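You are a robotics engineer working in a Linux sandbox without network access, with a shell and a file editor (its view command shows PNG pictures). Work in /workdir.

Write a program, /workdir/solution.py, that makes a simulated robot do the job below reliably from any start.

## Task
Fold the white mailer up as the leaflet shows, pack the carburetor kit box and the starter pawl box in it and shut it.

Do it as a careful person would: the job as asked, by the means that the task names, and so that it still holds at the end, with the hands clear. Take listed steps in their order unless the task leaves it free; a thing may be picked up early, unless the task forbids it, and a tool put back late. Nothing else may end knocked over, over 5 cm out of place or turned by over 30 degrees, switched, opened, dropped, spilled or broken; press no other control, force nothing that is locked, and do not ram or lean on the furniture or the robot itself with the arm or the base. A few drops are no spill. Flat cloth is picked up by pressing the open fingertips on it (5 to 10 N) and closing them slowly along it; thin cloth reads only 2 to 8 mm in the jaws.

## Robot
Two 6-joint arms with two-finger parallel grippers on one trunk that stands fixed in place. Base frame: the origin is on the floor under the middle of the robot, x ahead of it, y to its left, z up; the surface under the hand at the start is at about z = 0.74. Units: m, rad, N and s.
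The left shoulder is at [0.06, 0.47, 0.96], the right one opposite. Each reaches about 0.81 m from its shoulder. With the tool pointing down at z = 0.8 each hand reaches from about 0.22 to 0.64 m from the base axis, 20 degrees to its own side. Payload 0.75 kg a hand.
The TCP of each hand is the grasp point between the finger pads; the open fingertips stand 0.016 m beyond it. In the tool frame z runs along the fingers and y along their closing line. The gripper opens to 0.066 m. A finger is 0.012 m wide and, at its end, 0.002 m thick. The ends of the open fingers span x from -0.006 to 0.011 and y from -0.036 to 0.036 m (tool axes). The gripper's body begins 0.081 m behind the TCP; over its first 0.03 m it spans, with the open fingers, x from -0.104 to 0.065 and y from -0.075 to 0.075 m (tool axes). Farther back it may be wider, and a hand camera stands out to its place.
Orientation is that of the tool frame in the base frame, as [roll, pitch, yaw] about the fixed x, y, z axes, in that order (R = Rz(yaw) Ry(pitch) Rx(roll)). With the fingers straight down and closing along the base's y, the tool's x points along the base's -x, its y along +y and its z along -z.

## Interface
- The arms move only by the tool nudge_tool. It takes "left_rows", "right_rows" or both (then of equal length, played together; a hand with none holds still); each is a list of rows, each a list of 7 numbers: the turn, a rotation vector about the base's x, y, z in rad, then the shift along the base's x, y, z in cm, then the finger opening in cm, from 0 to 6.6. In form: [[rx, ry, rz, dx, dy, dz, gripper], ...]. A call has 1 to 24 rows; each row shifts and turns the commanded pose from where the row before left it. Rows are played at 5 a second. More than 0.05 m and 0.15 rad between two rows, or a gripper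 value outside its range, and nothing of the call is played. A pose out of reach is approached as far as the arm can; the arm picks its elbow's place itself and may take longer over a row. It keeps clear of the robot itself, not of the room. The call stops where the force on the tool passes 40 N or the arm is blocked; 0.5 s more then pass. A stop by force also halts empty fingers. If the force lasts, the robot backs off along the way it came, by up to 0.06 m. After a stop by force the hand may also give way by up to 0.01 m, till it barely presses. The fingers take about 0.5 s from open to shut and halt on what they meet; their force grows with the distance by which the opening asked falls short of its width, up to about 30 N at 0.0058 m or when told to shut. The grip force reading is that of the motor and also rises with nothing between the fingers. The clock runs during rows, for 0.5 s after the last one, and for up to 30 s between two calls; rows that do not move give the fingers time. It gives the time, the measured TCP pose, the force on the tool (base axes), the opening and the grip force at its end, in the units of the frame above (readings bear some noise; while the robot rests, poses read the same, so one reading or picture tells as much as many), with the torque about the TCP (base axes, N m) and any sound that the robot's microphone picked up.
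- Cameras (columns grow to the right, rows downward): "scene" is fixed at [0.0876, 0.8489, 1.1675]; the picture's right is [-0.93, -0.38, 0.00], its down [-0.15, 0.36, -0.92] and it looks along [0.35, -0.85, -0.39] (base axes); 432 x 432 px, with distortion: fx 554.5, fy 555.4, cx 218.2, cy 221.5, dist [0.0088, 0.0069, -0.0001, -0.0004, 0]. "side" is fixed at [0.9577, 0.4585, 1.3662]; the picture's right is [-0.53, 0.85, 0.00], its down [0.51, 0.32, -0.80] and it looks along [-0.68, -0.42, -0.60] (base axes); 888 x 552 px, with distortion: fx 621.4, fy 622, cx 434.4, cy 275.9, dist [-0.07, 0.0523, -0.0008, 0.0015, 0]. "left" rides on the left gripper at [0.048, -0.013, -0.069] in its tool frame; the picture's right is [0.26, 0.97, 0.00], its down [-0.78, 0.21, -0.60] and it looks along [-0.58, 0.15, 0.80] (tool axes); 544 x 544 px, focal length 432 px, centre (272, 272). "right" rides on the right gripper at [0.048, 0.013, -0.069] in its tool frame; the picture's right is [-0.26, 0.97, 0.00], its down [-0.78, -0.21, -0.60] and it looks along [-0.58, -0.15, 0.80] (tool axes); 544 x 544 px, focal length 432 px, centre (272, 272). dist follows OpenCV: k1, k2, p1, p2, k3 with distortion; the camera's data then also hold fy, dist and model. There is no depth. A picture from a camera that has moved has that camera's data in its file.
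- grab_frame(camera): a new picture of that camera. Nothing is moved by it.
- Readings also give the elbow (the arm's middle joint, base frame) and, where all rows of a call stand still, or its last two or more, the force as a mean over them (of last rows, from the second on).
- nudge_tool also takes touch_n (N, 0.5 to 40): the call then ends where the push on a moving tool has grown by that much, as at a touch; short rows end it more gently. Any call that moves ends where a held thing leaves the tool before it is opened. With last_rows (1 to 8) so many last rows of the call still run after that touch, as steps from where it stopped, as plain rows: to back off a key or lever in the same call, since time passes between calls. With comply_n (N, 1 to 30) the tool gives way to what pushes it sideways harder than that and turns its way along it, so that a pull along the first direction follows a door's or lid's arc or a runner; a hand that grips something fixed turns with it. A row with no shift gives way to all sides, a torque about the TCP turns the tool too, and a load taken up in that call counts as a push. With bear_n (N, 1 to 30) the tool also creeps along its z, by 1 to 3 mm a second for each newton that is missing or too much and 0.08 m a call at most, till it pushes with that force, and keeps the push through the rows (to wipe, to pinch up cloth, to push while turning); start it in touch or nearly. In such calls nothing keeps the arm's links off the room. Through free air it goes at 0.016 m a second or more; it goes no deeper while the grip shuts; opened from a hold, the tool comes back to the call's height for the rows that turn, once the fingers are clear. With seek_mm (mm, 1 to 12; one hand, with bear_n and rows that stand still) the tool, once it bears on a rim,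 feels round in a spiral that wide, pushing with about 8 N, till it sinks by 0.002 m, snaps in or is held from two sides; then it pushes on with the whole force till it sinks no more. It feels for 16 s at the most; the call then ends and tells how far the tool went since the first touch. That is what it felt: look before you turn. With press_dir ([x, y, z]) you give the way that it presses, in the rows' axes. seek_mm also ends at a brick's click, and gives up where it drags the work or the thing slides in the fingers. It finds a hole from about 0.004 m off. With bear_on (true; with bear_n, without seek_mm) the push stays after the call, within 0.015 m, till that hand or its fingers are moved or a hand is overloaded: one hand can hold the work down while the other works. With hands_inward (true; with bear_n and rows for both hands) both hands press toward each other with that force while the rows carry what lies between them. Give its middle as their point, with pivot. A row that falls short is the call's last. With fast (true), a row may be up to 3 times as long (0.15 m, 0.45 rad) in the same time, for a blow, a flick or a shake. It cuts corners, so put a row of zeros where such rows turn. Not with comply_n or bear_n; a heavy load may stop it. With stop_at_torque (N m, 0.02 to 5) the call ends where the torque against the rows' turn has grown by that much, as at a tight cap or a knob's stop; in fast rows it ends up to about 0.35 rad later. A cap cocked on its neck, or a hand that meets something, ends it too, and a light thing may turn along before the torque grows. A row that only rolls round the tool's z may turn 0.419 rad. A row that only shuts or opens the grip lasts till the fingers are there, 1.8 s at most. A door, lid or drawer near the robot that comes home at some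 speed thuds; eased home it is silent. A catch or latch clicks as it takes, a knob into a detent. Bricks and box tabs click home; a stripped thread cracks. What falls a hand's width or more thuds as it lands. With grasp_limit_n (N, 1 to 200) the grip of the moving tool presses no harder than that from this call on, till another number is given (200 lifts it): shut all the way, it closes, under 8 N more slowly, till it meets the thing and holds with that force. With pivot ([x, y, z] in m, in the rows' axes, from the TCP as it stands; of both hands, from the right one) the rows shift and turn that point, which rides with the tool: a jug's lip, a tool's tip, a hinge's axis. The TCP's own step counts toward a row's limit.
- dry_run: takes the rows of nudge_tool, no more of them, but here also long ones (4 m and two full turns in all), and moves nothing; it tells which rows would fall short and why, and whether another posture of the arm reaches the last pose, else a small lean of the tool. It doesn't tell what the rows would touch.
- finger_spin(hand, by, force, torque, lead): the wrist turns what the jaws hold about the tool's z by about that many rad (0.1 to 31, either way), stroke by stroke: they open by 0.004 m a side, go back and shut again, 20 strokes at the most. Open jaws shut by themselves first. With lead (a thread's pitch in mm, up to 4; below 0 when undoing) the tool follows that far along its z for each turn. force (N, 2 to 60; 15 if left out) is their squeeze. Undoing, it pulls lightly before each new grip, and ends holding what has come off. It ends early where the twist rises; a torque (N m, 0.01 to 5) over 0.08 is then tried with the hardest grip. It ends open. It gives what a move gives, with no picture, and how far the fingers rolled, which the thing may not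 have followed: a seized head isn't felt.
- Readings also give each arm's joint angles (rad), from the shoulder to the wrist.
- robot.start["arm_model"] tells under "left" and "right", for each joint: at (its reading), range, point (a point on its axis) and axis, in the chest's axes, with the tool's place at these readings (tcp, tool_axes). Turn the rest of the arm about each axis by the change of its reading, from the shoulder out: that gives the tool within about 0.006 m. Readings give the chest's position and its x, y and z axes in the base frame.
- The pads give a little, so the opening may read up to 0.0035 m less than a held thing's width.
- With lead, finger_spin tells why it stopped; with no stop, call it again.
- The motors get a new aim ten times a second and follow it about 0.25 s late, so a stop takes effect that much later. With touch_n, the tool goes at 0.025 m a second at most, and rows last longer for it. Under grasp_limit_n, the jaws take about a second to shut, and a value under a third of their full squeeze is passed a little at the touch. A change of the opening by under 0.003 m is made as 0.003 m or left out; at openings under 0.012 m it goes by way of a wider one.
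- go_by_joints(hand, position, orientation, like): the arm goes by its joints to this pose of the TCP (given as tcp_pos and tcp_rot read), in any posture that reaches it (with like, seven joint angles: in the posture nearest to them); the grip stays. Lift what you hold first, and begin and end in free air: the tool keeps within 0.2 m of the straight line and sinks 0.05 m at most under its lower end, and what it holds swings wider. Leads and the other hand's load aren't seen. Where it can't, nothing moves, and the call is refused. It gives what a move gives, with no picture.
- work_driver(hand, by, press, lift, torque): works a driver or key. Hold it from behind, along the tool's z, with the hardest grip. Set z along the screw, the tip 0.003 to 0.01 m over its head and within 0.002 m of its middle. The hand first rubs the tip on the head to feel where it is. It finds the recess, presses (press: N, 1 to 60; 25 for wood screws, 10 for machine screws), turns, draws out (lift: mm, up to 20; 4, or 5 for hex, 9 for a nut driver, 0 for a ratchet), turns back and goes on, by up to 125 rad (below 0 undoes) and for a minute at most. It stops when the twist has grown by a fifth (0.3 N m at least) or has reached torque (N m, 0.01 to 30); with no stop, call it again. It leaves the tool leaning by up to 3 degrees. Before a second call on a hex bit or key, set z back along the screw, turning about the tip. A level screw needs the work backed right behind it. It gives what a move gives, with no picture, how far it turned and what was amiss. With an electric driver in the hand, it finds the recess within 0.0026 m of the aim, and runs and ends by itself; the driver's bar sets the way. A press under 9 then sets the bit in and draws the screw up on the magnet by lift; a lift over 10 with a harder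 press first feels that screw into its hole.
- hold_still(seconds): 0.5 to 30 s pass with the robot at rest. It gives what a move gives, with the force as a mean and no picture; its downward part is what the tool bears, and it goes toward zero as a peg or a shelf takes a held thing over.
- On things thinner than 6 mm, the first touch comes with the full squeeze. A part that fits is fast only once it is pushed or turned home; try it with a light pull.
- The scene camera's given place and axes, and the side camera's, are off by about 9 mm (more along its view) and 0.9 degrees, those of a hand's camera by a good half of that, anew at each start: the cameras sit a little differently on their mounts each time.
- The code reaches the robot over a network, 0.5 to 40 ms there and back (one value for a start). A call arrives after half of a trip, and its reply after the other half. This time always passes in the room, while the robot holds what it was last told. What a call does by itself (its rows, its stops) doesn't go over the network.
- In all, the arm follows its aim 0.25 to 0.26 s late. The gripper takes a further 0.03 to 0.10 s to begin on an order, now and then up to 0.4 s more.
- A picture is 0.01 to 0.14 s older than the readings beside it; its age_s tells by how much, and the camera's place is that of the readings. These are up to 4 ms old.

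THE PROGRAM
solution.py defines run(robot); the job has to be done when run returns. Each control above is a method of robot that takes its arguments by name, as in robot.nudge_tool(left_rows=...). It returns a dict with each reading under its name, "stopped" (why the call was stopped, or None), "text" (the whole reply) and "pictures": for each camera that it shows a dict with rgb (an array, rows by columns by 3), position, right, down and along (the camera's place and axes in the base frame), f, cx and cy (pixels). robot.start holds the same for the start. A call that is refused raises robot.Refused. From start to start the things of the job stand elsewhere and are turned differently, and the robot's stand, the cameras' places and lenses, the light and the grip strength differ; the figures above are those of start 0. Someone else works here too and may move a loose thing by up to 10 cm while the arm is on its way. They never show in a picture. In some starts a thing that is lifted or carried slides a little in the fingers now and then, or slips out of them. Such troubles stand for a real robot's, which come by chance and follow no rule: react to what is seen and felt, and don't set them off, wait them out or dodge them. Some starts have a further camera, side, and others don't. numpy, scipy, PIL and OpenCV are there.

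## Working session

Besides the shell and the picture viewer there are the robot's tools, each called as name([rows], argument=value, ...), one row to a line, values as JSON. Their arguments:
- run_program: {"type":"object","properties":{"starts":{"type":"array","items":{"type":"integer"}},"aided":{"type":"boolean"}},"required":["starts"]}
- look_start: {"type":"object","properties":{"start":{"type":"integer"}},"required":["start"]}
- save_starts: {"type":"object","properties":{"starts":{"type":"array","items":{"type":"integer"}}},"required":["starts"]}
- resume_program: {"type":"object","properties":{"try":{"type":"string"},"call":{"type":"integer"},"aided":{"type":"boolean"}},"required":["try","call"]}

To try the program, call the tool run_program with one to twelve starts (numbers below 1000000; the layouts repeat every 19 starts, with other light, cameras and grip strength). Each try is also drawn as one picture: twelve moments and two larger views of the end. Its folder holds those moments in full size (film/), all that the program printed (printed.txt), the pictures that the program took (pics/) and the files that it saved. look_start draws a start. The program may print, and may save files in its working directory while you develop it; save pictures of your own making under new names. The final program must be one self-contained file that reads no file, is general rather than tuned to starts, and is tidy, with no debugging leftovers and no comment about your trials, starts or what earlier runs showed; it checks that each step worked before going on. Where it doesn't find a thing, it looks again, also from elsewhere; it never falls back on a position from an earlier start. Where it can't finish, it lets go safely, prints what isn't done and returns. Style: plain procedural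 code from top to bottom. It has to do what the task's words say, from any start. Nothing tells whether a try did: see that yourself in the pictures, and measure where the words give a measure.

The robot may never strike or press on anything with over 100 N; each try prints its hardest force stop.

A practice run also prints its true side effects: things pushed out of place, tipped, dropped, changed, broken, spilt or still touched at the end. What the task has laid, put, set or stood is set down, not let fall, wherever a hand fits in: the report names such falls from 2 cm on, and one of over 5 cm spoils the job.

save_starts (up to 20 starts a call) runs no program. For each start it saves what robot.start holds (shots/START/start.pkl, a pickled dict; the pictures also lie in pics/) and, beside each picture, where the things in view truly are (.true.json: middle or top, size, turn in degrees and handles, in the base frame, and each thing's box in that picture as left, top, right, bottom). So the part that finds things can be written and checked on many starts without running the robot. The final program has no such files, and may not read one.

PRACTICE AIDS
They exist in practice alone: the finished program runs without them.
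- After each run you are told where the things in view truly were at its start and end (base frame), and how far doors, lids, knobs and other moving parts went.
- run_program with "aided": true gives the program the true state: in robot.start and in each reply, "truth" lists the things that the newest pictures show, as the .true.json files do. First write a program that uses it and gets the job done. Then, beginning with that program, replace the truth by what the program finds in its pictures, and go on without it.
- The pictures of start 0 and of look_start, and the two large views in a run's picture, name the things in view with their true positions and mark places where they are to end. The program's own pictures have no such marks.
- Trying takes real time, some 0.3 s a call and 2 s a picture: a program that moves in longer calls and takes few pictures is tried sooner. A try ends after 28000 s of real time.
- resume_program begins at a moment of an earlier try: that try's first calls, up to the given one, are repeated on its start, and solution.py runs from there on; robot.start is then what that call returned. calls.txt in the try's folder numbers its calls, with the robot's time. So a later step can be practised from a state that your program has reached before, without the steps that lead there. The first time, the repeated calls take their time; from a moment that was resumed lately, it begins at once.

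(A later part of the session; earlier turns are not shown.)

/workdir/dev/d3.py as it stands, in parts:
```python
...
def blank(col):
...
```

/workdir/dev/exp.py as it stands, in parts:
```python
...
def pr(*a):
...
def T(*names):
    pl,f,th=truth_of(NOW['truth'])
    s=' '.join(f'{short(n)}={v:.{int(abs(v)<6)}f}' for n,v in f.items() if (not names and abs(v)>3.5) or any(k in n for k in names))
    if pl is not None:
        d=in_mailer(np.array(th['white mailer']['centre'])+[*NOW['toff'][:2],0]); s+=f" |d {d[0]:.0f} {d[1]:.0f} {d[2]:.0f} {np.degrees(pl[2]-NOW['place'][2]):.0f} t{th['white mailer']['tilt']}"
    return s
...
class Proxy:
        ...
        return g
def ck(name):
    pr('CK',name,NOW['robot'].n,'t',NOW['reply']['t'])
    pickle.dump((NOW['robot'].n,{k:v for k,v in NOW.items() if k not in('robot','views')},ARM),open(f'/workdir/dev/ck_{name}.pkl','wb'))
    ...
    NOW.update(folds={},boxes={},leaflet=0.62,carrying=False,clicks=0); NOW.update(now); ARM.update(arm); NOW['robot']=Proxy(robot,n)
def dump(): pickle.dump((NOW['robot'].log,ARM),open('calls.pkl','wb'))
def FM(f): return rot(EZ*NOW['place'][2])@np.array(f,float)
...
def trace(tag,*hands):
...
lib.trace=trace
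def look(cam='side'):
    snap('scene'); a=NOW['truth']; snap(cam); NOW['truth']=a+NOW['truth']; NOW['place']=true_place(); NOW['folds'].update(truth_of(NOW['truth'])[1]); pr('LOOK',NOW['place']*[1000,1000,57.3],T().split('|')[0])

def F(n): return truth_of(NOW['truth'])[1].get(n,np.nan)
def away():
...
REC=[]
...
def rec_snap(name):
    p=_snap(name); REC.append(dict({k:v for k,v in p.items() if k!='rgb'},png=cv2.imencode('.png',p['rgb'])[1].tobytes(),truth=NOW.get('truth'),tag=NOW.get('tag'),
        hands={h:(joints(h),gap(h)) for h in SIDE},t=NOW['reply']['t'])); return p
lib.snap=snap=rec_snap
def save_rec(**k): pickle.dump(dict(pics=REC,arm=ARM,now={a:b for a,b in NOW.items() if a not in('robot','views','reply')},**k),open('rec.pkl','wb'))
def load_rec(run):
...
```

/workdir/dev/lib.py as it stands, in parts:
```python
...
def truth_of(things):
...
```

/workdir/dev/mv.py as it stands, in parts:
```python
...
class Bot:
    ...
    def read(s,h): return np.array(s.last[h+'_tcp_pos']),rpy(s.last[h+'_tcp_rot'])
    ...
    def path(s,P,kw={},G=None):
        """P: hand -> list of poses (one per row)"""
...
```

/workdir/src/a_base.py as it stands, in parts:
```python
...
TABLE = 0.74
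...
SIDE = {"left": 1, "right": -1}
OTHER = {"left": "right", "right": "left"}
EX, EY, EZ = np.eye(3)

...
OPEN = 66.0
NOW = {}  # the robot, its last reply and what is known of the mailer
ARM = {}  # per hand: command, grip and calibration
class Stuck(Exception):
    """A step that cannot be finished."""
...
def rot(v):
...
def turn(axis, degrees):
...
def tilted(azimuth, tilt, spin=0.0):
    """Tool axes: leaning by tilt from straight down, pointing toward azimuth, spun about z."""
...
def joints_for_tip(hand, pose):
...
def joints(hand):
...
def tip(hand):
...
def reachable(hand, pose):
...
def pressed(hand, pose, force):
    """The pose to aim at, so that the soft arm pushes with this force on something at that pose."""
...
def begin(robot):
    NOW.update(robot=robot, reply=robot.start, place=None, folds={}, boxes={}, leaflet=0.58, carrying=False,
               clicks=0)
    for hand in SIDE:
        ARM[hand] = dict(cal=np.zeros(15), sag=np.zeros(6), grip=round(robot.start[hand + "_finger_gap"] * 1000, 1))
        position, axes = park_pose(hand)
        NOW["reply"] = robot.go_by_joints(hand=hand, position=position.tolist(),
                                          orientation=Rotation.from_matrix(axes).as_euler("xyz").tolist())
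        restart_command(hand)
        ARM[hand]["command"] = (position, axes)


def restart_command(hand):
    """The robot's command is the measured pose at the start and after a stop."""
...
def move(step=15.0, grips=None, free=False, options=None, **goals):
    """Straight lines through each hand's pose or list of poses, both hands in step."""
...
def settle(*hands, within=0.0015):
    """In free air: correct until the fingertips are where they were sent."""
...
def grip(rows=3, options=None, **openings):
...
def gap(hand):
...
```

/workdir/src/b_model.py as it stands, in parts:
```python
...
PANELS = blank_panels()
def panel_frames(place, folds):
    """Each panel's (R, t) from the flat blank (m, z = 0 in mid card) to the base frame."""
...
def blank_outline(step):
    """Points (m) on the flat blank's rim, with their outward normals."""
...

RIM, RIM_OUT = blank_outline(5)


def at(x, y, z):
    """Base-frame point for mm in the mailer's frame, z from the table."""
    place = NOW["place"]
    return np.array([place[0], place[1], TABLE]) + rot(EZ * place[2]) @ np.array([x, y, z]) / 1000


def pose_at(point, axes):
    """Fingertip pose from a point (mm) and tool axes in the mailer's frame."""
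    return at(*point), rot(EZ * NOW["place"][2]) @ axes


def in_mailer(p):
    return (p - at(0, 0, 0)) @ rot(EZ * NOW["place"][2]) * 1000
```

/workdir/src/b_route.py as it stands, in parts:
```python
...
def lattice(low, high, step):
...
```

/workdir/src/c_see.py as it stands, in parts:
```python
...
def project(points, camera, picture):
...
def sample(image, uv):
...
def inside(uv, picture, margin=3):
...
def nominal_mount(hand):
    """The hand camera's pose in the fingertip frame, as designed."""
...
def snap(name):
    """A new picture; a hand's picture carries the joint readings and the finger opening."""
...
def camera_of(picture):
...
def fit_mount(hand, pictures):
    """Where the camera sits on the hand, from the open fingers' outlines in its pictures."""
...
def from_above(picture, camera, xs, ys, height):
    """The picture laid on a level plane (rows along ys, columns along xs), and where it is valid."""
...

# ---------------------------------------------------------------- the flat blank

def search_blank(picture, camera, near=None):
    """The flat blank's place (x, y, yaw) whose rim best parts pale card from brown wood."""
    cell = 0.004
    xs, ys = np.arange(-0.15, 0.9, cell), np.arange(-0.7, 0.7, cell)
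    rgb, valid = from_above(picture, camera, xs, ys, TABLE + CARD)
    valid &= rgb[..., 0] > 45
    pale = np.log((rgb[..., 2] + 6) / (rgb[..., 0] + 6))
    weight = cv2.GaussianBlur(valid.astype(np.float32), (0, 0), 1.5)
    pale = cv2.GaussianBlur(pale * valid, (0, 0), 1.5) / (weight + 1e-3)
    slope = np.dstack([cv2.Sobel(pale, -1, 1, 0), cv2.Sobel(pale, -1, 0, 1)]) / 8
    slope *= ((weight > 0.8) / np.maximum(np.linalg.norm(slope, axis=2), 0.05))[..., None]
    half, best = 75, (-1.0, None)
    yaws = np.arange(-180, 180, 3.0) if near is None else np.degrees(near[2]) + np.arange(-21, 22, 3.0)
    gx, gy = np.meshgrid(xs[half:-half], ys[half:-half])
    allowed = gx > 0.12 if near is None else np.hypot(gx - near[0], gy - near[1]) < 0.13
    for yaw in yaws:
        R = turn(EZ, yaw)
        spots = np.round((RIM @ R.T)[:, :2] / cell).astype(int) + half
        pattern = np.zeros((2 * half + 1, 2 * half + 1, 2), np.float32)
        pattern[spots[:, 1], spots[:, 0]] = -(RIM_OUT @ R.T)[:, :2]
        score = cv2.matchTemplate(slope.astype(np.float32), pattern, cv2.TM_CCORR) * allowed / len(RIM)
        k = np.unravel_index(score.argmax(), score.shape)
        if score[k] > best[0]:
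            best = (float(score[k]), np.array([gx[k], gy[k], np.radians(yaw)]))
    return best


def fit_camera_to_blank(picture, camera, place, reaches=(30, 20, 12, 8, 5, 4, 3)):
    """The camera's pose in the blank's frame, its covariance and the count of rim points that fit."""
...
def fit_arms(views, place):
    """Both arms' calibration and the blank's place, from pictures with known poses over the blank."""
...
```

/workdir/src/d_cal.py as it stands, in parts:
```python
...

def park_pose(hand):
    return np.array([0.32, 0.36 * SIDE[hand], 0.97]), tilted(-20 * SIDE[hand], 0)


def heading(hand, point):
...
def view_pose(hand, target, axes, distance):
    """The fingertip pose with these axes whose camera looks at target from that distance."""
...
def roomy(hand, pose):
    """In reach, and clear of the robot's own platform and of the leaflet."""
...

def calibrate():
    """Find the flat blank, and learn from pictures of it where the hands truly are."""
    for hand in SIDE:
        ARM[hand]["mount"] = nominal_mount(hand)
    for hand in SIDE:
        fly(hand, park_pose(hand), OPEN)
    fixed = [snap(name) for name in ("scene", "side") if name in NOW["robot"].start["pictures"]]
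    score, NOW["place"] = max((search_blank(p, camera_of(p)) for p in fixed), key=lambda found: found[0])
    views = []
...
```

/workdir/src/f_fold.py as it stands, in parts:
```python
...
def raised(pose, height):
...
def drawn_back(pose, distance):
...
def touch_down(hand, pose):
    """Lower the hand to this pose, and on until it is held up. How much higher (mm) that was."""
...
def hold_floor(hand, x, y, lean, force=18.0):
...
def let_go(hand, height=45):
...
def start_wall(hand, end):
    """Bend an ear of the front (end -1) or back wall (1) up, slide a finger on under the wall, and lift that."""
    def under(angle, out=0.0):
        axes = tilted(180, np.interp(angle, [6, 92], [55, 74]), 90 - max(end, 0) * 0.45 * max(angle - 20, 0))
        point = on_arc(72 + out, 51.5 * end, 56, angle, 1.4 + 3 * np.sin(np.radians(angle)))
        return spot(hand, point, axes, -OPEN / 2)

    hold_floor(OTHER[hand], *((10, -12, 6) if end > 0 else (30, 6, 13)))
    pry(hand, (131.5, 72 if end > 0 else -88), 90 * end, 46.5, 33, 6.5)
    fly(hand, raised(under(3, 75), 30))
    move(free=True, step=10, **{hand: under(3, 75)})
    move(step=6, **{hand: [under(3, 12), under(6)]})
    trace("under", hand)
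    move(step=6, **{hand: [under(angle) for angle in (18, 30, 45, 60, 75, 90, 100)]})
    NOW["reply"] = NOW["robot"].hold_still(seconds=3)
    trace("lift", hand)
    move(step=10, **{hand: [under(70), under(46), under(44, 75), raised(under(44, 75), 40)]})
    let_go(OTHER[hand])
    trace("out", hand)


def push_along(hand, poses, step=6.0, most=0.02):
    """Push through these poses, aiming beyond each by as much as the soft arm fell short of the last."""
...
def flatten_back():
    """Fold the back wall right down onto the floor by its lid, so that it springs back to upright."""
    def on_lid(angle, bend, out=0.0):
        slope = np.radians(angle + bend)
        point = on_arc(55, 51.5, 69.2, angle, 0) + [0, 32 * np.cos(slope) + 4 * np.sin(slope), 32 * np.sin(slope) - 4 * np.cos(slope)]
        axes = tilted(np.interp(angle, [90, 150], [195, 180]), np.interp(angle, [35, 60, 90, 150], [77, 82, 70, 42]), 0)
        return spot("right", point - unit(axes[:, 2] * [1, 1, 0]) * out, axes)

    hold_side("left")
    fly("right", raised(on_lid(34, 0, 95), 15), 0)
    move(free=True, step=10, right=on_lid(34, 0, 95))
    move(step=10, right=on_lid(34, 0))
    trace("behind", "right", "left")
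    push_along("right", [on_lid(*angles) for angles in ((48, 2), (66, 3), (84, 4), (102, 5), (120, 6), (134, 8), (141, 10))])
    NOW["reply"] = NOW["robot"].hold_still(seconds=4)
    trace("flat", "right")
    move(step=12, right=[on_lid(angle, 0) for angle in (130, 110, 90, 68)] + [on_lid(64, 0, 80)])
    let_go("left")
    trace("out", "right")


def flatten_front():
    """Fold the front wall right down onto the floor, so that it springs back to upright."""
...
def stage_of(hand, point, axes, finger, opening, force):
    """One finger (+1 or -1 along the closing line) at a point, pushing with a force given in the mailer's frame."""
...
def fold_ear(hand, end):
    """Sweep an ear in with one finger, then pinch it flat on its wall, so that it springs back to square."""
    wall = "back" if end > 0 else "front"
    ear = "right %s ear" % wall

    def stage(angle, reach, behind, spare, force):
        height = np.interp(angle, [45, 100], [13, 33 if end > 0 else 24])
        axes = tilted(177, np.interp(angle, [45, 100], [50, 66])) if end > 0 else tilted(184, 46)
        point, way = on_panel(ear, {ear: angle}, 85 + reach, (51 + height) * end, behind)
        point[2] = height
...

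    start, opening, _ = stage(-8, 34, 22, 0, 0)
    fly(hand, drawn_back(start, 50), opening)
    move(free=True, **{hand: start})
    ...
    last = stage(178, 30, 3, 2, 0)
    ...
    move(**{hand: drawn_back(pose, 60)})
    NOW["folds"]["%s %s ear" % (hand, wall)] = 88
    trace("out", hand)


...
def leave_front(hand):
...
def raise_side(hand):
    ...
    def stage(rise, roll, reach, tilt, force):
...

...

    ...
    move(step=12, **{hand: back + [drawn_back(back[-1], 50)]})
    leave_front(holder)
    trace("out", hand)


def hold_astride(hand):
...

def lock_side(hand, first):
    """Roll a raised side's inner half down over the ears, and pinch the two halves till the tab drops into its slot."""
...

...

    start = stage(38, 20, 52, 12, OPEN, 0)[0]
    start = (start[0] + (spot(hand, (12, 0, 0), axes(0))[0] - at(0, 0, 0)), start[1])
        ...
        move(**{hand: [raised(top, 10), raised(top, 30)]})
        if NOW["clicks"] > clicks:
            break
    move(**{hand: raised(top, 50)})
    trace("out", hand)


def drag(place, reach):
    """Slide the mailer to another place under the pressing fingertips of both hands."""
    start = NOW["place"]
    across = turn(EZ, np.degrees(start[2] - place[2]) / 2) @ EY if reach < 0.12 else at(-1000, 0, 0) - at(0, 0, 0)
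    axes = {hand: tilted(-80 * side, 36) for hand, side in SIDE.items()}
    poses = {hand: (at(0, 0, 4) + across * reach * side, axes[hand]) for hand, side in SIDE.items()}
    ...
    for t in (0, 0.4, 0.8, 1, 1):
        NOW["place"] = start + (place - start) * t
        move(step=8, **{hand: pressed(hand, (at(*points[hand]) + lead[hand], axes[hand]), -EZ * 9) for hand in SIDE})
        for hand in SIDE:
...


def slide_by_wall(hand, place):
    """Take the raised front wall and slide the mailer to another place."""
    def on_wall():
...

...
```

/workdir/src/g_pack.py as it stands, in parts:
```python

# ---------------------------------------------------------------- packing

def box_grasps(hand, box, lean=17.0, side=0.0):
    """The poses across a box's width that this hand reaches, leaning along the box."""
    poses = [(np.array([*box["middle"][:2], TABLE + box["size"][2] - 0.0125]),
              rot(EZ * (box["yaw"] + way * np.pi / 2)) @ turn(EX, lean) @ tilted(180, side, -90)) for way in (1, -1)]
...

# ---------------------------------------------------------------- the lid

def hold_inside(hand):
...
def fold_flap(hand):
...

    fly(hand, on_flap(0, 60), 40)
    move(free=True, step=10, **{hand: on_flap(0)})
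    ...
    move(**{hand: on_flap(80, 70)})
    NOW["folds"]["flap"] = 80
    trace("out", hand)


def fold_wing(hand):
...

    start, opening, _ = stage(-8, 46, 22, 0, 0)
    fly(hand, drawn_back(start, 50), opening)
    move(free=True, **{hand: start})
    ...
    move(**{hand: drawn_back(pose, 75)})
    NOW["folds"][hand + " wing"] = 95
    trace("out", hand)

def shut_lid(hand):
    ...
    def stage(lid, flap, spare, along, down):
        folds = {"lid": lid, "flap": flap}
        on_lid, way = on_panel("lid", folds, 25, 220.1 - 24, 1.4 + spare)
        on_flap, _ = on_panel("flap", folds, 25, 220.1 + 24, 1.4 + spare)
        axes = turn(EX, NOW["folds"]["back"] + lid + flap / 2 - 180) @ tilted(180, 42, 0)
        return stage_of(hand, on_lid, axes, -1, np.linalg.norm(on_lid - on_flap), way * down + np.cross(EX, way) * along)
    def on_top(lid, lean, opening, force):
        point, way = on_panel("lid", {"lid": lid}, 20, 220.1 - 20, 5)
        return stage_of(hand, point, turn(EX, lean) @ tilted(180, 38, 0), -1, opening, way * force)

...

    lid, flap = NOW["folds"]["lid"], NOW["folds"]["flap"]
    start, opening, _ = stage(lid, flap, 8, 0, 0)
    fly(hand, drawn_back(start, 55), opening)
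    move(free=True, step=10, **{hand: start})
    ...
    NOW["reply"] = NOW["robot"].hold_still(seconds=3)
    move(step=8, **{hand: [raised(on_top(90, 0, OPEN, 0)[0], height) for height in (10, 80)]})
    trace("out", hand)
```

View /workdir/pics/m.png

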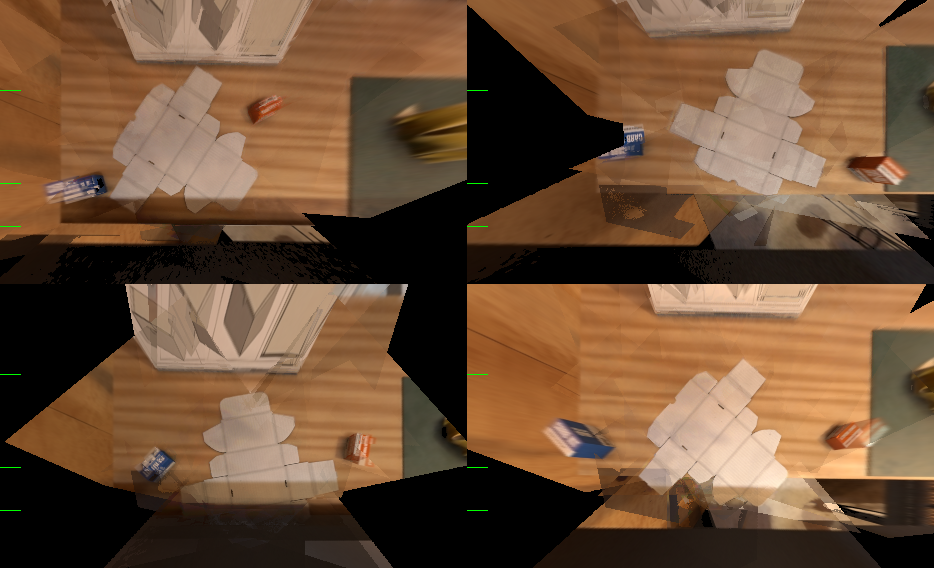

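```bash
cd /workdir; python3 - <<'E'
s=open('src/d_cal.py').read()
a=s.index('def calibrate():')
s=s[:a]+'''def park(*hands):
    for hand in hands:
        fly(hand, park_pose(hand), OPEN)


def find_blank():
    """The flat blank's rough place, from the fixed cameras and, if need be, from the hands'."""
    pictures = [snap(name) for name in FIXED if name in NOW["robot"].start["pictures"]]
    score, place = max((search_blank(p, camera_of(p)) for p in pictures), key=lambda found: found[0])
    for hand, x in (("left", 0.34), ("right", 0.34), ("left", 0.44), ("right", 0.44)):
        if score > 0.3:
            break
        fly(hand, view_pose(hand, np.array([x, 0, TABLE]), tilted(-60 * SIDE[hand], 0), 0.42), OPEN)
        picture = snap(hand)
        score, place = max((score, place), search_blank(picture, camera_of(picture)), key=lambda found: found[0])
        park(hand)
    trace(("blank", score, place))
    if score < 0.2:
        raise Stuck("the flat mailer was not found")
    NOW["place"] = place


def calibrate(angles):
    """Learn from pictures of the flat blank where the hands and the fixed cameras truly are. Gives the pictures."""
    pictures, views = [], []
    for hand, s in SIDE.items():
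        for veer, tilt, spin, distance in angles:
            for back in (0, 0.04, 0.08, 0.12):
                target = at(0, 45, 0) + [0, s * back, 0]
                pose = view_pose(hand, target, tilted(heading(hand, target) + veer * s, tilt, spin * s), distance)
                if roomy(hand, pose):
                    fly(hand, pose)
                    pictures.append(snap(hand))
                    break
        park(hand)
        ARM[hand]["pictures"] += [p for p in pictures if p["name"] == hand]
        fit_mount(hand, ARM[hand]["pictures"])
    for picture in pictures:
        camera = camera_of(picture)
        fit = fit_camera_to_blank(picture, camera, search_blank(picture, camera, NOW["place"])[1])
        if fit:
            views.append((picture, fit[0], fit[1]))
    if min(sum(view[0]["name"] == hand for view in views) for hand in SIDE) < 2:
        raise Stuck("the hands' cameras did not see the flat mailer well")
    errors = fit_arms(views, NOW["place"])
    trace(("cal", len(pictures), np.round(errors, 1).tolist(), [np.round(ARM[h]["cal"] * 1000).astype(int).tolist() for h in SIDE]))
    for name in FIXED:
        if name in NOW["robot"].start["pictures"]:
            picture = snap(name)
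            camera = camera_of(picture)
            fit = fit_camera_to_blank(picture, camera, search_blank(picture, camera, NOW["place"])[1], (12, 8, 5, 4, 3, 2))
            if fit:
                R, t = panel_frames(NOW["place"], {})["floor"]
                NOW[name] = (t + R @ fit[0][0], R @ fit[0][1])
            pictures.append(picture)
    return pictures


def find_leaflet(pictures):
    """How far ahead the leaflet's foot stands: the first long run of paper beyond the blank."""
    cell = 0.004
    xs, ys = np.arange(0.45, 0.85, cell), np.arange(-0.45, 0.45, cell)
    local = in_mailer(np.dstack([*np.meshgrid(xs, ys), np.full((len(ys), len(xs)), TABLE)]))
    votes, seen = 0, 0
    for picture in pictures:
        rgb, valid = from_above(picture, camera_of(picture), xs, ys, TABLE)
        valid &= rgb[..., 0] > 45
        votes, seen = votes + (valid & (paleness(rgb) > pale_limit(picture))), seen + valid
    paper = (votes > 0.5 * seen) & (off_card(local) > 12)
    runs = np.flatnonzero(paper.sum(0) * cell > 0.12)
    if len(runs):
        NOW["leaflet"] = max(xs[runs[0]] - 0.008, 0.56)
'''
open('src/d_cal.py','w').write(s)

s=open('src/a_base.py').read()
s=s.replace('EX, EY, EZ = np.eye(3)','FIXED = ("scene", "side")\nEX, EY, EZ = np.eye(3)')
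s=s.replace('ARM[hand] = dict(cal=np.zeros(15), sag=np.zeros(6), grip=','ARM[hand] = dict(cal=np.zeros(15), sag=np.zeros(6), mount=nominal_mount(hand), pictures=[],\n                         grip=')
open('src/a_base.py','w').write(s)

s=open('src/b_model.py').read()
s=s.replace('''RIM, RIM_OUT = blank_outline(5)
''','''RIM, RIM_OUT = blank_outline(5)


def blank_map():
    """The flat blank at 2 px a mm from (-300, -200) on: each panel's number, and 255 off the card."""
    labels = np.full((1100, 1200), 255, np.uint8)
    for number, panel in enumerate(PANELS.values()):
        cv2.fillPoly(labels, [np.round((np.array(panel[3]) + [300, 200]) * 2).astype(np.int32)], number)
    return labels


LABELS = blank_map()
OFF_CARD = (cv2.distanceTransform((LABELS == 255).astype(np.uint8), cv2.DIST_L2, 5)
            - cv2.distanceTransform(cv2.erode(cv2.dilate((LABELS < 255).astype(np.uint8), np.ones((9, 9))), np.ones((9, 9))), cv2.DIST_L2, 5)) / 2


def on_blank(chart, points):
    """What a chart of the flat blank holds at these points (mm)."""
    cells = np.clip((points[..., :2] + [300, 200]) * 2 + 0.5, 0, [1199, 1099]).astype(int)
    return chart[cells[..., 1], cells[..., 0]]


def off_card(points):
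    """How far (mm) these points lie outside the flat blank; inside it, less than zero."""
    return on_blank(OFF_CARD, points)
''')
open('src/b_model.py','w').write(s)

s=open('src/c_see.py').read()
s=s.replace('''# ---------------------------------------------------------------- the flat blank
''','''# ---------------------------------------------------------------- the flat blank

def paleness(rgb):
    """High on white card and paper, low on wood, whether lit or shaded."""
    return np.log((rgb[..., 2] + 6.0) / (rgb[..., 0] + 6.0))


def pale_limit(picture):
    """The paleness midway between that of the wood and that of the card, for this picture's camera."""
    key = "limit " + picture["name"]
    if key not in NOW:
        uv = [project(at(0, 0, 0) + (RIM + RIM_OUT * 0.008 * way) @ rot(EZ * NOW["place"][2]).T, camera_of(picture), picture) for way in (1, -1)]
        NOW[key] = np.mean([np.median(sample(paleness(picture["rgb"]), u[inside(u, picture)])) for u in uv])
    return NOW[key]

''')
s=s.replace("pale = np.log((rgb[..., 2] + 6) / (rgb[..., 0] + 6))\n","pale = paleness(rgb)\n")
open('src/c_see.py','w').write(s)

s=open('src/f_fold.py').read()
a=s.index('def drag('); b=s.index('def slide_by_wall')
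s=s[:a]+'''def outline_points(place):
    """The corners of all panels in the base frame, with the mailer at that place."""
    return np.vstack([t + PANEL_POINTS[name] @ R.T for name, (R, t) in panel_frames(place, NOW["folds"]).items()])


def on_the_way(start, goal, share):
    """A place part of the way to another, turning about the blank's middle and keeping off the leaflet."""
    def middle(yaw):
        return np.array([-np.sin(yaw), np.cos(yaw), 0]) * 0.06

    yaw = start[2] + share * ((goal[2] - start[2] + np.pi) % (2 * np.pi) - np.pi)
    place = (1 - share) * (start + middle(start[2])) + share * (goal + middle(goal[2])) - middle(yaw)
    place[2] = yaw
    x, _, z = outline_points(place).T
    return place - EX * max((x - NOW["leaflet"] - 0.3 * (z - TABLE)).max() + 0.005, 0)


def is_at(goal, distance=0.012, degrees=4.0):
    off = on_the_way(NOW["place"], goal, 1) - NOW["place"]
    return np.hypot(*off[:2]) < distance and abs(off[2]) < np.radians(degrees)


def drag(goal):
    """Slide the mailer toward a place under the pressing fingertips of both hands, as far as they can go."""
    def pressing(hand, place, point):
        return np.array([*place[:2], TABLE]) + rot(EZ * place[2]) @ point / 1000, tilted(65 * SIDE[hand], 0)

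    def fits(hand, point):
        poses = [pressing(hand, place, point) for place in places]
        return (off_card(point) < -14 and (NOW["folds"].get("back", 0) < 10 or point[1] < 10)
                and all(reachable(hand, pose) and 0.24 < pose[0][0] < NOW["leaflet"] - 0.07 for pose in poses))

    start, pairs = NOW["place"], []
    for share in (1, 0.75, 0.5, 0.35, 0.2, 0.1):
        places = [on_the_way(start, goal, share * t) for t in (0, 0.25, 0.5, 0.75, 1)]
        if abs(places[-1][2] - start[2]) > np.radians(56):
            continue
        across = rot(-EZ * places[2][2]) @ EY * 100
        middles = sorted(lattice([-120, -60], [120, 160], 15), key=lambda p: np.hypot(p[0], p[1] - 25))
        pairs = ({hand: np.r_[middle, 4] + across * side for hand, side in SIDE.items()} for middle in middles)
        points = next((pair for pair in pairs if all(fits(hand, pair[hand]) for hand in SIDE)), None)
        if points:
            break
    else:
        raise Stuck("the hands do not reach the mailer")
    park(*SIDE)
    for hand in SIDE:
        fly(hand, raised(pressing(hand, start, points[hand]), 40), 0)
    for hand in SIDE:
        points[hand][2] += touch_down(hand, pressing(hand, start, points[hand]))
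    lead = {hand: np.zeros(3) for hand in SIDE}
    for count, place in enumerate([start] + places[1:] + places[-1:]):
        poses = {hand: pressing(hand, place, points[hand]) for hand in SIDE}
        move(step=8, **{hand: (pressed(hand, poses[hand], -EZ * 9)[0] + lead[hand], poses[hand][1]) for hand in SIDE})
        for hand in SIDE:
            lead[hand] = np.clip(lead[hand] + (poses[hand][0] - tip(hand)[0]) * [0.7, 0.7, 0] * (count > 0), -0.015, 0.015)
    NOW["place"] = places[-1]
    trace(("dragged", share), *SIDE)
    move(step=20, **{hand: [raised(poses[hand], height) for height in (10, 70)] for hand in SIDE})


'''+s[b:]
s=s.replace('''    start = NOW["place"]
    fly(hand, drawn_back(on_wall(), 50), 40)''','''    start = NOW["place"]
    park(OTHER[hand])
    fly(hand, drawn_back(on_wall(), 50), 40)''')
s=s.replace('NOW["place"] = start + (place - start) * t\n        poses.append','NOW["place"] = on_the_way(start, place, t)\n        poses.append')
open('src/f_fold.py','w').write(s)

s=open('src/g_pack.py').read()
a=s.index('def box_grasps'); b=s.index('# ---------------------------------------------------------------- the lid')
s=s[:a]+'''def grasp_pose(hand, middle, yaw, height, lean):
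    """Across the width of a box that lies with its length along yaw, the tool leaning toward its near end."""
    return np.array([*middle[:2], TABLE + height - 0.0125]), rot(EZ * (yaw + np.pi / 2)) @ turn(EX, lean) @ tilted(180, 0, -90)


def best_grasp(box, leans):
    """(hand, yaw, lean) with which a hand reaches the box most easily, or None."""
    for lean in leans:
        choices = []
        for hand, side in SIDE.items():
            for yaw in (box["yaw"], box["yaw"] + np.pi):
                pose = grasp_pose(hand, box["middle"], yaw, box["size"][2], lean)
                if reachable(hand, pose) and reachable(hand, raised(pose, 50)) and joints_for_tip(hand, pose)[4] > 0.3:
                    choices.append((abs(joints_for_tip(hand, pose)[5]) - 20 * side * box["middle"][1], hand, yaw, lean))
        if choices:
            return min(choices)[1:]
    return None


def pick_up(name, hand, yaw, lean):
    """Take a small box lightly by its long sides and lift it. Gives the tool's axes."""
    box = NOW["boxes"][name]
    grasp = grasp_pose(hand, box["middle"], yaw, box["size"][2], lean)
    fly(hand, raised(grasp, 50), OPEN)
    move(free=True, **{hand: raised(grasp, 22)})
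    settle(hand)
    move(step=8, **{hand: grasp})
    grip(options={"grasp_limit_n": 10}, **{hand: 0})
    trace(gap(hand), hand)
    if abs(gap(hand) + 1 - box["size"][1] * 1000) > 4:
        raise Stuck("the %s is not in the jaws" % name)
    NOW["carrying"] = NOW["boxes"].pop(name)
    move(step=12, **{hand: raised(grasp, 45)})


def release(hand, spare):
    box, NOW["carrying"] = NOW["carrying"], None
    grip(4, {"grasp_limit_n": 200}, **{hand: min(box["size"][1] * 1000 + spare, OPEN)})
    return box


def clearance(box, points):
    """How far (m) the nearest of these points lies from a small box, seen from above."""
    local = np.abs((points - box["middle"]) @ rot(EZ * box["yaw"]))[:, :2]
    return np.linalg.norm(np.maximum(local - box["size"][:2] / 2, 0), axis=1).min()


def work_area(goal):
    """Points where the mailer will pass on its way to the goal, and where the hands will work low over the table."""
    areas = [lattice([0.2, -0.31, 0], [0.485, 0.25, 0], 0.015), lattice([0.26, -0.36, 0], [0.39, 0.36, 0], 0.015)]
    return np.vstack(areas + [outline_points(on_the_way(NOW["place"], goal, t)) for t in np.linspace(0.1, 1, 19)])


def set_aside(name, area):
    """Move a small box to the nearest spot that is clear of the work."""
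    box = NOW["boxes"][name]
    grasp = best_grasp(box, (17, 32, 2))
    if grasp is None:
        raise Stuck("the %s is out of reach" % name)
    hand, yaw, lean = grasp
    side = SIDE[hand]
    farthest = max(side * box["middle"][1], 0.29)
    taken = np.vstack([outline_points(NOW["place"])] + [other["middle"][None] for other in NOW["boxes"].values() if other is not box])
    spots = [dict(box, middle=np.array([x, y * side, box["middle"][2]]), yaw=-side * np.pi / 2)
             for x, y in lattice([0.33, 0.2], [min(NOW["leaflet"] - 0.05, 0.55), farthest], 0.012)]
    spots = [s for s in spots if reachable(hand, raised(grasp_pose(hand, s["middle"], s["yaw"], box["size"][2], lean), 45))]
    goal = max(spots, key=lambda s: 5 * min(clearance(s, taken), 0.012) + min(clearance(s, area), 0.02)
               - 0.02 * np.linalg.norm(s["middle"] - box["middle"]))
    park(OTHER[hand])
    pick_up(name, hand, yaw, lean)
    pose = grasp_pose(hand, goal["middle"], goal["yaw"], box["size"][2], lean)
    fly(hand, raised(pose, 45))
    move(step=6, **{hand: raised(pose, -1)})
    release(hand, 20)
    NOW["boxes"][name] = goal
    trace(("aside", goal["middle"], clearance(goal, area)))
    move(**{hand: raised(pose, 60)})


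def pack(name):
    """Lay a small box on the mailer's floor, its length from front to back."""
    def over_floor(y, height):
        return pose_at((x, y, rest + height), turn(EY, -4 * np.sign(x)) @ turn(EX, 17) @ tilted(180, 0, -90))

    box = NOW["boxes"][name]
    x, rest = SLOTS[name], box["size"][2] * 1000 - 8.5
    hand, yaw, lean = best_grasp(box, (17,))
    park(OTHER[hand])
    pick_up(name, hand, yaw, lean)
    fly(hand, over_floor(-25, 100))
    move(free=True, step=10, **{hand: over_floor(1, 80)})
    settle(hand)
    trace(gap(hand), hand)
    move(step=10, **{hand: [over_floor(3, 60), over_floor(3, 8)]})
    move(step=3, **{hand: over_floor(3, -1)})
    trace(gap(hand), hand)
    release(hand, 7)
    NOW["packed"].append(name)
    move(step=12, **{hand: [over_floor(3, 30), over_floor(-3, 75), over_floor(-25, 100)]})
    trace("out", hand)


'''+s[b:]
s=s.replace('''# ---------------------------------------------------------------- packing
''','''# ---------------------------------------------------------------- packing

SLOTS = {"carburetor kit box": -27, "starter pawl box": 33}  # where each lies along the floor, mm

''')
s=s.replace('''        on_lid, way = on_panel("lid", folds, 25, 220.1 - 24, 1.4 + spare)
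        on_flap, _ = on_panel("flap", folds, 25, 220.1 + 24, 1.4 + spare)
        axes = turn(EX, NOW["folds"]["back"] + lid + flap / 2 - 180) @ tilted(180, 42, 0)''','''        on_lid, way = on_panel("lid", folds, 12, 220.1 - 24, 1.4 + spare)
        on_flap, _ = on_panel("flap", folds, 12, 220.1 + 24, 1.4 + spare)
        axes = turn(EX, NOW["folds"]["back"] + lid + flap / 2 - 180) @ tilted(180, np.interp(lid, [10, 32, 50], [44, 24, 8]), 0)''')
s=s.replace('''on_panel("lid", {"lid": lid}, 20, 220.1 - 20, 5)
        return stage_of(hand, point, turn(EX, lean) @ tilted(180, 38, 0)''','''on_panel("lid", {"lid": lid}, 10, 220.1 - 22, 3)
        return stage_of(hand, point, turn(EX, lean) @ tilted(180, 8, 0)''')
s=s.replace('''    lid, flap = NOW["folds"]["lid"], NOW["folds"]["flap"]
''','''    lid, flap = NOW["folds"]["lid"], NOW["folds"]["flap"]
    park(OTHER[hand])
''')
s=s.replace('''    fly(hand, on_flap(0, 60), 40)''','''    hold_inside(OTHER[hand])
    fly(hand, on_flap(0, 60), 40)''')
s=s.replace('''    NOW["folds"]["flap"] = 80
''','''    NOW["folds"]["flap"] = 80
    let_go(OTHER[hand], 100)
''')
s=s.replace('''    start, opening, _ = stage(-8, 46, 22, 0, 0)
''','''    hold_inside(OTHER[hand])
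    start, opening, _ = stage(-8, 46, 22, 0, 0)
''')
s=s.replace('''    NOW["folds"][hand + " wing"] = 95
''','''    NOW["folds"][hand + " wing"] = 98
    let_go(OTHER[hand], 100)
''')
s=s.replace('''(10, 80)]})
    trace("out", hand)''','''(10, 80)]})
    NOW["folds"].update(lid=90, flap=88)
    trace("out", hand)''')
open('src/g_pack.py','w').write(s)

s=open('src/f_fold.py').read()
s=s.replace('''    start, opening, _ = stage(-8, 34, 22, 0, 0)
''','''    hold_floor(OTHER[hand], 20, 0, 13, 22)
    start, opening, _ = stage(-8, 34, 22, 0, 0)
''')
s=s.replace('''    NOW["folds"]["%s %s ear" % (hand, wall)] = 88
''','''    NOW["folds"]["%s %s ear" % (hand, wall)] = 98
    let_go(OTHER[hand], 90)
''')
s=s.replace('''    start = stage(38, 20, 52, 12, OPEN, 0)[0]''','''    hold_astride(OTHER[hand])
    start = stage(38, 20, 52, 12, OPEN, 0)[0]''')
s=s.replace('''        if NOW["clicks"] > clicks:
            break
    move(**{hand: raised(top, 50)})
''','''        if NOW["clicks"] > clicks:
            NOW["locked"].append(hand)
            break
    move(**{hand: raised(top, 50)})
    let_go(OTHER[hand], 50 if first else 90)
''')
s=s.replace('def lock_side(hand, first):','def lock_side(hand):').replace('''    hold_astride(OTHER[hand])
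    start = stage(38''','''    first = not NOW["locked"]
    hold_astride(OTHER[hand])
    start = stage(38''')
s=s.replace('''    let_go(OTHER[hand])
    trace("out", hand)


def push_along''','''    NOW["folds"].update({"back" if end > 0 else "front": 47, "%s %s ear" % (hand, "back" if end > 0 else "front"): 22})
    let_go(OTHER[hand])
    trace("out", hand)


def push_along''')
s=s.replace('''    let_go("left")
    trace("out", "right")


def flatten_front''','''    NOW["folds"].update(back=80, lid=5)
    let_go("left")
    trace("out", "right")


def flatten_front''')
s=s.replace('''    let_go("left")
    trace("out", "right")


def on_panel''','''    NOW["folds"]["front"] = 77
    let_go("left")
    trace("out", "right")


def on_panel''')
s=s.replace('''    leave_front(holder)
    trace("out", hand)''','''    NOW["folds"].update({hand + " outer": 48, hand + " top": 29, hand + " inner": 2})
    leave_front(holder)
    trace("out", hand)''')
open('src/f_fold.py','w').write(s)
s=open('src/a_base.py').read()
s=s.replace('place=None, folds={}, boxes={}, leaflet=0.58, carrying=False,\n               clicks=0)','place=None, folds=dict.fromkeys(PANELS, 0.0), boxes={}, leaflet=0.58,\n               carrying=None, clicks=0, locked=[], packed=[])')
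open('src/a_base.py','w').write(s)
E
cat > src/e_look.py <<'E'


# ---------------------------------------------------------------- looking at the work

def look_pose(hand):
    target = np.array([np.clip(at(0, 15, 0)[0], 0.33, 0.42), np.clip(at(0, 15, 0)[1], -0.1, 0.1), TABLE + 0.04])
    return view_pose(hand, target, tilted(-58 * SIDE[hand], 8), 0.37)
E
cat > src/h_job.py <<'E'


# ---------------------------------------------------------------- the job

BLANK_PLACE = np.array([0.37, 0.0, np.radians(-105)])  # where the front and back walls are folded
BOX_PLACE = np.array([0.36, 0.0, np.radians(-90)])  # where all the rest is done


def retreat():
    """Let go and draw both hands back."""
    NOW["carrying"] = None
    for hand in SIDE:
        restart_command(hand)
    grip(4, {"grasp_limit_n": 200}, **{hand: min(max(gap(hand) + 12, 30), OPEN) for hand in SIDE})
    for hand in SIDE:
        pose = tip(hand)
        if pose[0][2] < TABLE + 0.16:
            move(step=10, **{hand: [raised(pose, 4), drawn_back(raised(pose, 4), 75)]})


def until(done, what, action, *arguments, tries=3, doubt=()):
    """Do a step and look at the result, again if need be, until it is seen to be done."""
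    for _ in range(tries):
        if done():
            return
        trace(("STEP", what))
        try:
            action(*arguments)
        except Stuck as trouble:
            print("While trying to %s: %s." % (what, trouble))
            trace(("STUCK", str(trouble)))
            retreat()
        look(*doubt)
    if not done():
        raise Stuck("could not " + what)


def fold(name, least, action, *arguments, doubt=()):
    until(lambda: NOW["folds"][name] > least, "fold the " + name, action, *arguments, doubt=(name, *doubt))


def make_room(goal):
    for name in SLOTS:
        look_for_box(name)
        area = work_area(goal)
        if clearance(NOW["boxes"][name], area) < 0.008:
            set_aside(name, area)


def lay_out():
    find_blank()
    find_leaflet(calibrate(VIEWS[::2]))
    trace(("leaflet", NOW["leaflet"]))
    make_room(BLANK_PLACE)
    until(lambda: is_at(BLANK_PLACE), "slide the blank between the arms", drag, BLANK_PLACE, tries=8)
    park(*SIDE)
    calibrate(VIEWS)
    make_room(BLANK_PLACE)


def fold_walls():
    fold("back", 30, start_wall, "right", 1, doubt=["right back ear"])
    until(lambda: is_at(BLANK_PLACE), "slide the blank between the arms", drag, BLANK_PLACE)
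    fold("back", 72, flatten_back, doubt=["lid"])
    fold("front", 30, start_wall, "left", -1, doubt=["left front ear"])
    fold("front", 70, flatten_front)
    until(lambda: is_at(BOX_PLACE), "set the mailer straight", slide_by_wall, "right", BOX_PLACE)


def fold_ears():
    for hand in ("right", "left"):
        fold(hand + " back ear", 85, fold_ear, hand, 1, doubt=["back"])
        fold(hand + " front ear", 85, fold_ear, hand, -1, doubt=["front"])


def fold_sides():
    for hand in ("right", "left"):
        until(lambda: is_at(BOX_PLACE, 0.018, 6), "set the mailer straight", slide_by_wall, "right", BOX_PLACE)
        fold(hand + " outer", 30, raise_side, hand, doubt=[hand + " top"])
        until(lambda: hand in NOW["locked"], "lock the %s side" % hand, lock_side, hand, doubt=[hand + " outer", hand + " top"])


def pack_boxes():
    for name in SLOTS:
        look_for_box(name)
        until(lambda: name in NOW["packed"], "pack the " + name, pack, name)


def shut():
    fold("flap", 65, fold_flap, "right", doubt=["lid"])
    for hand in ("right", "left"):
        fold(hand + " wing", 88, fold_wing, hand, doubt=["lid"])
    fold("lid", 85, shut_lid, "right", doubt=["flap"])


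STAGES = [lay_out, fold_walls, fold_ears, fold_sides, pack_boxes, shut]
E
python3 - <<'E'
s=open('/workdir/src/d_cal.py').read()
s=s.replace('def park_pose(hand):','''# ways to look at the blank: veer from the shoulder's line, tilt, spin (degrees), and distance (m)
VIEWS = [(0, 0, 0, 0.36), (20, 30, 60, 0.24), (-25, 25, 90, 0.33), (25, 42, 130, 0.3),
         (25, 25, -90, 0.33), (0, 10, -45, 0.24), (-25, 42, -130, 0.3), (0, 30, -110, 0.22)]


def park_pose(hand):''')
open('/workdir/src/d_cal.py','w').write(s)
s=open('/workdir/dev/exp.py').read()
a=s.index("def look(cam='side'):"); b=s.index("def F(n)")
s=s[:a]+'''def to_cal(p):
    t,c=NOW['tref']; d=c[2]-t[2]; return np.r_[c[:2]+rot(EZ*d)[:2,:2]@(np.array(p[:2])-t[:2]),p[2]+d]
def true_look(*doubt):
    if 'tref' not in NOW: return
    tr=[]; NOW['tag']=('look',NOW['robot'].n,doubt,NOW['place'].copy(),dict(NOW['folds']),list(NOW['packed']),NOW['tref'])
    for h in SIDE: fly(h,look_pose(h),OPEN)
    for n in ('left','right')+(('scene',) if NOW.get('rec',1) else ()): snap(n); tr+=NOW['truth']
    NOW['tag']=None; NOW['truth']=tr; pl,f,th=truth_of(tr); old=NOW['place']
    if pl is not None: NOW['place']=to_cal(pl); NOW['place'][2]=old[2]+(NOW['place'][2]-old[2]+np.pi)%(2*np.pi)-np.pi
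    NOW['folds'].update(f); pr('LOOK',NOW['robot'].n,NOW['place']*[1000,1000,57.3],'moved',(NOW['place']-old)*[1000,1000,57.3],T().split('|')[0])
    ck('auto',False)
def true_box(name):
    h='left' if 'carb' in name else 'right'; th=truth_of(NOW['robot'].start['truth'])[2]
    guess=NOW['boxes'][name]['middle'] if name in NOW['boxes'] else np.array(th[name]['centre'])
    NOW['tag']=('box',name,NOW['place'].copy(),dict(NOW['folds']),NOW['tref']); park(OTHER[h])
    for v in (-45,45):
        pose=view_pose(h,guess,tilted(heading(h,guess)+v,0),0.27)
        if roomy(h,pose): fly(h,pose,OPEN); snap(h)
    NOW['tag']=None; t=truth_of(NOW['truth'])[2][name]; p=to_cal([*t['centre'][:2],np.radians(t['yaw'])])
    NOW['boxes'][name]=dict(middle=np.r_[p[:2],t['centre'][2]],yaw=p[2],size=np.array(t['size'])); pr('BOX',name[:4],p*[1000,1000,57.3],t['tilt'])
_cal=lib.calibrate
def aided_cal(a):
    NOW['tag']=('cal',len(a)); r=_cal(a); NOW['tag']=None
    if 'truth' in NOW:
        t=truth_of([x for p in REC[-6:] for x in p['truth']])[0]; c=NOW['place'].copy(); t[2]=c[2]+(t[2]-c[2]+np.pi)%(2*np.pi)-np.pi
        NOW['tref']=(t,c); pr('toff',(c-t)*[1000,1000,57.3])
    return r
lib.calibrate=aided_cal
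def use_truth(): lib.look=true_look; lib.look_for_box=true_box
'''+s[b:]
s=s.replace("""    if pl is not None:
        d=in_mailer(np.array(th['white mailer']['centre'])+[*NOW['toff'][:2],0]); s+=f" |d {d[0]:.0f} {d[1]:.0f} {d[2]:.0f} {np.degrees(pl[2]-NOW['place'][2]):.0f} t{th['white mailer']['tilt']}\"""","""    if pl is not None and 'tref' in NOW:
        pl=to_cal(pl); d=in_mailer(np.r_[pl[:2],th['white mailer']['centre'][2]]); s+=f" |d {d[0]:.0f} {d[1]:.0f} {d[2]:.0f} {(np.degrees(pl[2]-NOW['place'][2])+180)%360-180:.0f} t{th['white mailer']['tilt']}\"""")
s=s.replace("    pl,f,th=truth_of(NOW['truth'])\n    s=","    pl,f,th=truth_of(NOW.get('truth',[]))\n    s=")
a=s.index("def ck(name):"); b=s.index("def dump()")
s=s[:a]+'''def ck(name,say=True):
    n=NOW['robot'].n
    if say: pr('CK',name,n,'t',NOW['reply']['t'])
    now={k:v for k,v in NOW.items() if k not in('robot','views')}; now['reply']={k:v for k,v in now['reply'].items() if k!='pictures'}
    pickle.dump((n,now,{h:dict(a,pictures=[]) for h,a in ARM.items()}),open(f'ck_{n}.pkl','wb'))
def resume(robot,run,n):
    n,now,arm=pickle.load(open(_g.glob(f'/workdir/runs/{run}*/ck_{n}.pkl')[0],'rb'))
    NOW.update(now); ARM.update(arm); NOW['robot']=Proxy(robot,n)
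'''+s[b:]
s=s.replace("def save_rec(**k): pickle.dump(dict(pics=REC,arm=ARM,","def save_rec(**k): pickle.dump(dict(pics=REC,arm={h:dict(a,pictures=[]) for h,a in ARM.items()},")
s=s.replace("hands={h:(joints(h),gap(h)) for h in SIDE},","hands={h:(joints(h),gap(h)) for h in SIDE},cam=camera_of(p),mount=ARM[name]['mount'] if name in SIDE else None,")
s+='''
def go(robot,first=0,last=9,back=None):
    t0=time.time()
    try:
        if back: resume(robot,*back)
        else: begin(Proxy(robot))
        for st in STAGES[first:last]: st()
        pr('DONE')
    except Stuck as e: pr('FAILED',str(e))
    except Exception as e:
        import traceback; pr(traceback.format_exc())
    finally:
        pr('calls',NOW['robot'].n,'pics',len(REC),'cpu',round(time.process_time()),'real',round(time.time()-t0)); save_rec(start=robot.start.get('truth'))
'''
open('/workdir/dev/exp.py','w').write(s)
E
cat > solution.py <<'E'
import sys
sys.path.insert(0,'/workdir/dev')
from exp import *
def run(robot):
    use_truth(); go(robot)
E
cat > dev/brief.sh <<'E'
#!/bin/bash
# usage: brief.sh run-prefix : the log without the fine trace
for d in /workdir/runs/$1*/; do echo $d; grep -E "LOOK|STEP|STUCK|FAILED|DONE|BOX|toff|cal|STOP|REACH|JOINTS|TIGHT|leaflet|blank|aside|dragged|rror|File" $d/log.txt | sed -E 's/ [LR][FB]E=(9[6-9]|10[0-2])\b//g; s/ [LR][IOT]=(8[6-9]|9[0-3])\b//g; s/ [LR][FB]E=(89|90)\b//g; s/ (front|back)=(89|90)\b//g; s/ lid=[0-6]\.[0-9]//; s/ \|d .*//; s/(STEP.[^)]*\)).*/\1/; s/np.float64//g' | uniq; done
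E
chmod +x dev/brief.sh; python3 -c "
import sys,os; sys.path.insert(0,'/workdir/dev'); os.chdir('/workdir/pics'); import exp"
```

```text
(no output)
```

run_program(starts=[18], aided=true)

```text
start 18: the program ran to its end; ended at 652 s after 359 calls; force stops 0; side effects: none; picture: runs/052_start18/film.png
truly, at the start (base frame, m): white mailer middle [0.419, -0.001, 0.741], turned 139.0 degrees; carburetor kit box middle [0.368, 0.304, 0.749], turned -136.0 degrees; white mailer inside top [0.416, -0.005, 0.743], turned 139.0 degrees; starter pawl box middle [0.395, -0.408, 0.75], turned -46.0 degrees; white mailer left lid wing middle [0.385, -0.197, 0.741], turned to 0.0 degrees (shut 90.0, open 0.0); white mailer lid middle [0.307, -0.131, 0.741], turned to -0.0 degrees (shut 90.0, open 0.0); white mailer left back ear middle [0.445, -0.136, 0.741], turned to 0.0 degrees (shut 90.0, open 0.0); white mailer tuck flap middle [0.255, -0.192, 0.741], turned to -0.0 degrees (shut 90.0, open 0.0); white mailer right wall top middle [0.297, 0.104, 0.741], turned to -0.0 degrees (shut 90.0, open 0.0); white mailer right outer wall middle [0.326, 0.079, 0.741], turned to -0.0 degrees (shut 90.0, open 0.0); white mailer right inner wall middle [0.269, 0.128, 0.741], turned to -0.0 degrees (shut 90.0, open 0.0); white mailer right front ear middle [0.393, 0.133, 0.741], turned to -0.0 degrees (shut 90.0, open 0.0); white mailer back wall middle [0.363, -0.067, 0.741], turned to -0.0 degrees (shut 90.0, open 0.0); white mailer right back ear middle [0.282, 0.005, 0.741], turned to 0.0 degrees (shut 90.0, open 0.0); white mailer left outer wall middle [0.512, -0.082, 0.741], turned to -0.0 degrees (shut 90.0, open 0.0); white mailer right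 lid wing middle [0.23, -0.063, 0.741], turned to 0.0 degrees (shut 90.0, open 0.0)
truly, at the end (base frame, m): white mailer middle [0.374, 0.007, 0.741], turned -107.0 degrees; carburetor kit box middle [0.533, 0.307, 0.749], turned 91.0 degrees; white mailer inside top [0.378, 0.006, 0.743], turned -107.0 degrees; starter pawl box middle [0.395, -0.408, 0.75], turned -46.0 degrees; white mailer front wall middle [0.319, 0.023, 0.775], turned to 79.9 degrees (shut 90.0, open 0.0); white mailer left front ear middle [0.351, 0.126, 0.774], turned to 3.0 degrees (shut 90.0, open 0.0); white mailer right front ear middle [0.288, -0.08, 0.774], turned to -1.2 degrees (shut 90.0, open 0.0); white mailer lid middle [0.443, -0.014, 0.859], turned to 1.1 degrees (shut 90.0, open 0.0); white mailer back wall middle [0.429, -0.01, 0.776], turned to 79.4 degrees (shut 90.0, open 0.0); white mailer left lid wing middle [0.472, 0.084, 0.858], turned to 0.1 degrees (shut 90.0, open 0.0); white mailer tuck flap middle [0.456, -0.018, 0.938], turned to 0.0 degrees (shut 90.0, open 0.0); white mailer left outer wall middle [0.409, 0.125, 0.741], turned to -0.0 degrees (shut 90.0, open 0.0); white mailer right lid wing middle [0.413, -0.112, 0.858], turned to 1.4 degrees (shut 90.0, open 0.0); white mailer left back ear middle [0.461, 0.093, 0.774], turned to -3.3 degrees (shut 90.0, open 0.0); white mailer right outer wall middle [0.339, -0.111, 0.742], turned to 0.0 degrees (shut 90.0, open 0.0); white mailer left wall top middle [0.42, 0.161, 0.742], turned to 1.2 degrees (shut 90.0, open 0.0)
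truly, parts that move: white mailer left lid wing turns from 90 (shut) to 0 (open) degrees: 0 at the start, 0 to 0.1 on the way, 0.1 at the end; white mailer lid turns from 90 (shut) to 0 (open) degrees: -0 at the start, -0.2 to 14.7 on the way, 1.1 at the end; white mailer left back ear turns from 90 (shut) to 0 (open) degrees: 0 at the start, -16.2 to 0.1 on the way, -3.3 at the end; white mailer tuck flap turns from 90 (shut) to 0 (open) degrees: -0 at the start, -0 to -0 on the way, 0 at the end; white mailer right wall top turns from 90 (shut) to 0 (open) degrees: -0 at the start, -0 to 1.3 on the way, 1 at the end; white mailer right outer wall turns from 90 (shut) to 0 (open) degrees: -0 at the start, -6.4 to 1.7 on the way, 0 at the end; white mailer right inner wall turns from 90 (shut) to 0 (open) degrees: -0 at the start, -0 to 1.3 on the way, 1.1 at the end; white mailer right front ear turns from 90 (shut) to 0 (open) degrees: -0 at the start, -6.6 to -0 on the way, -1.2 at the end
```

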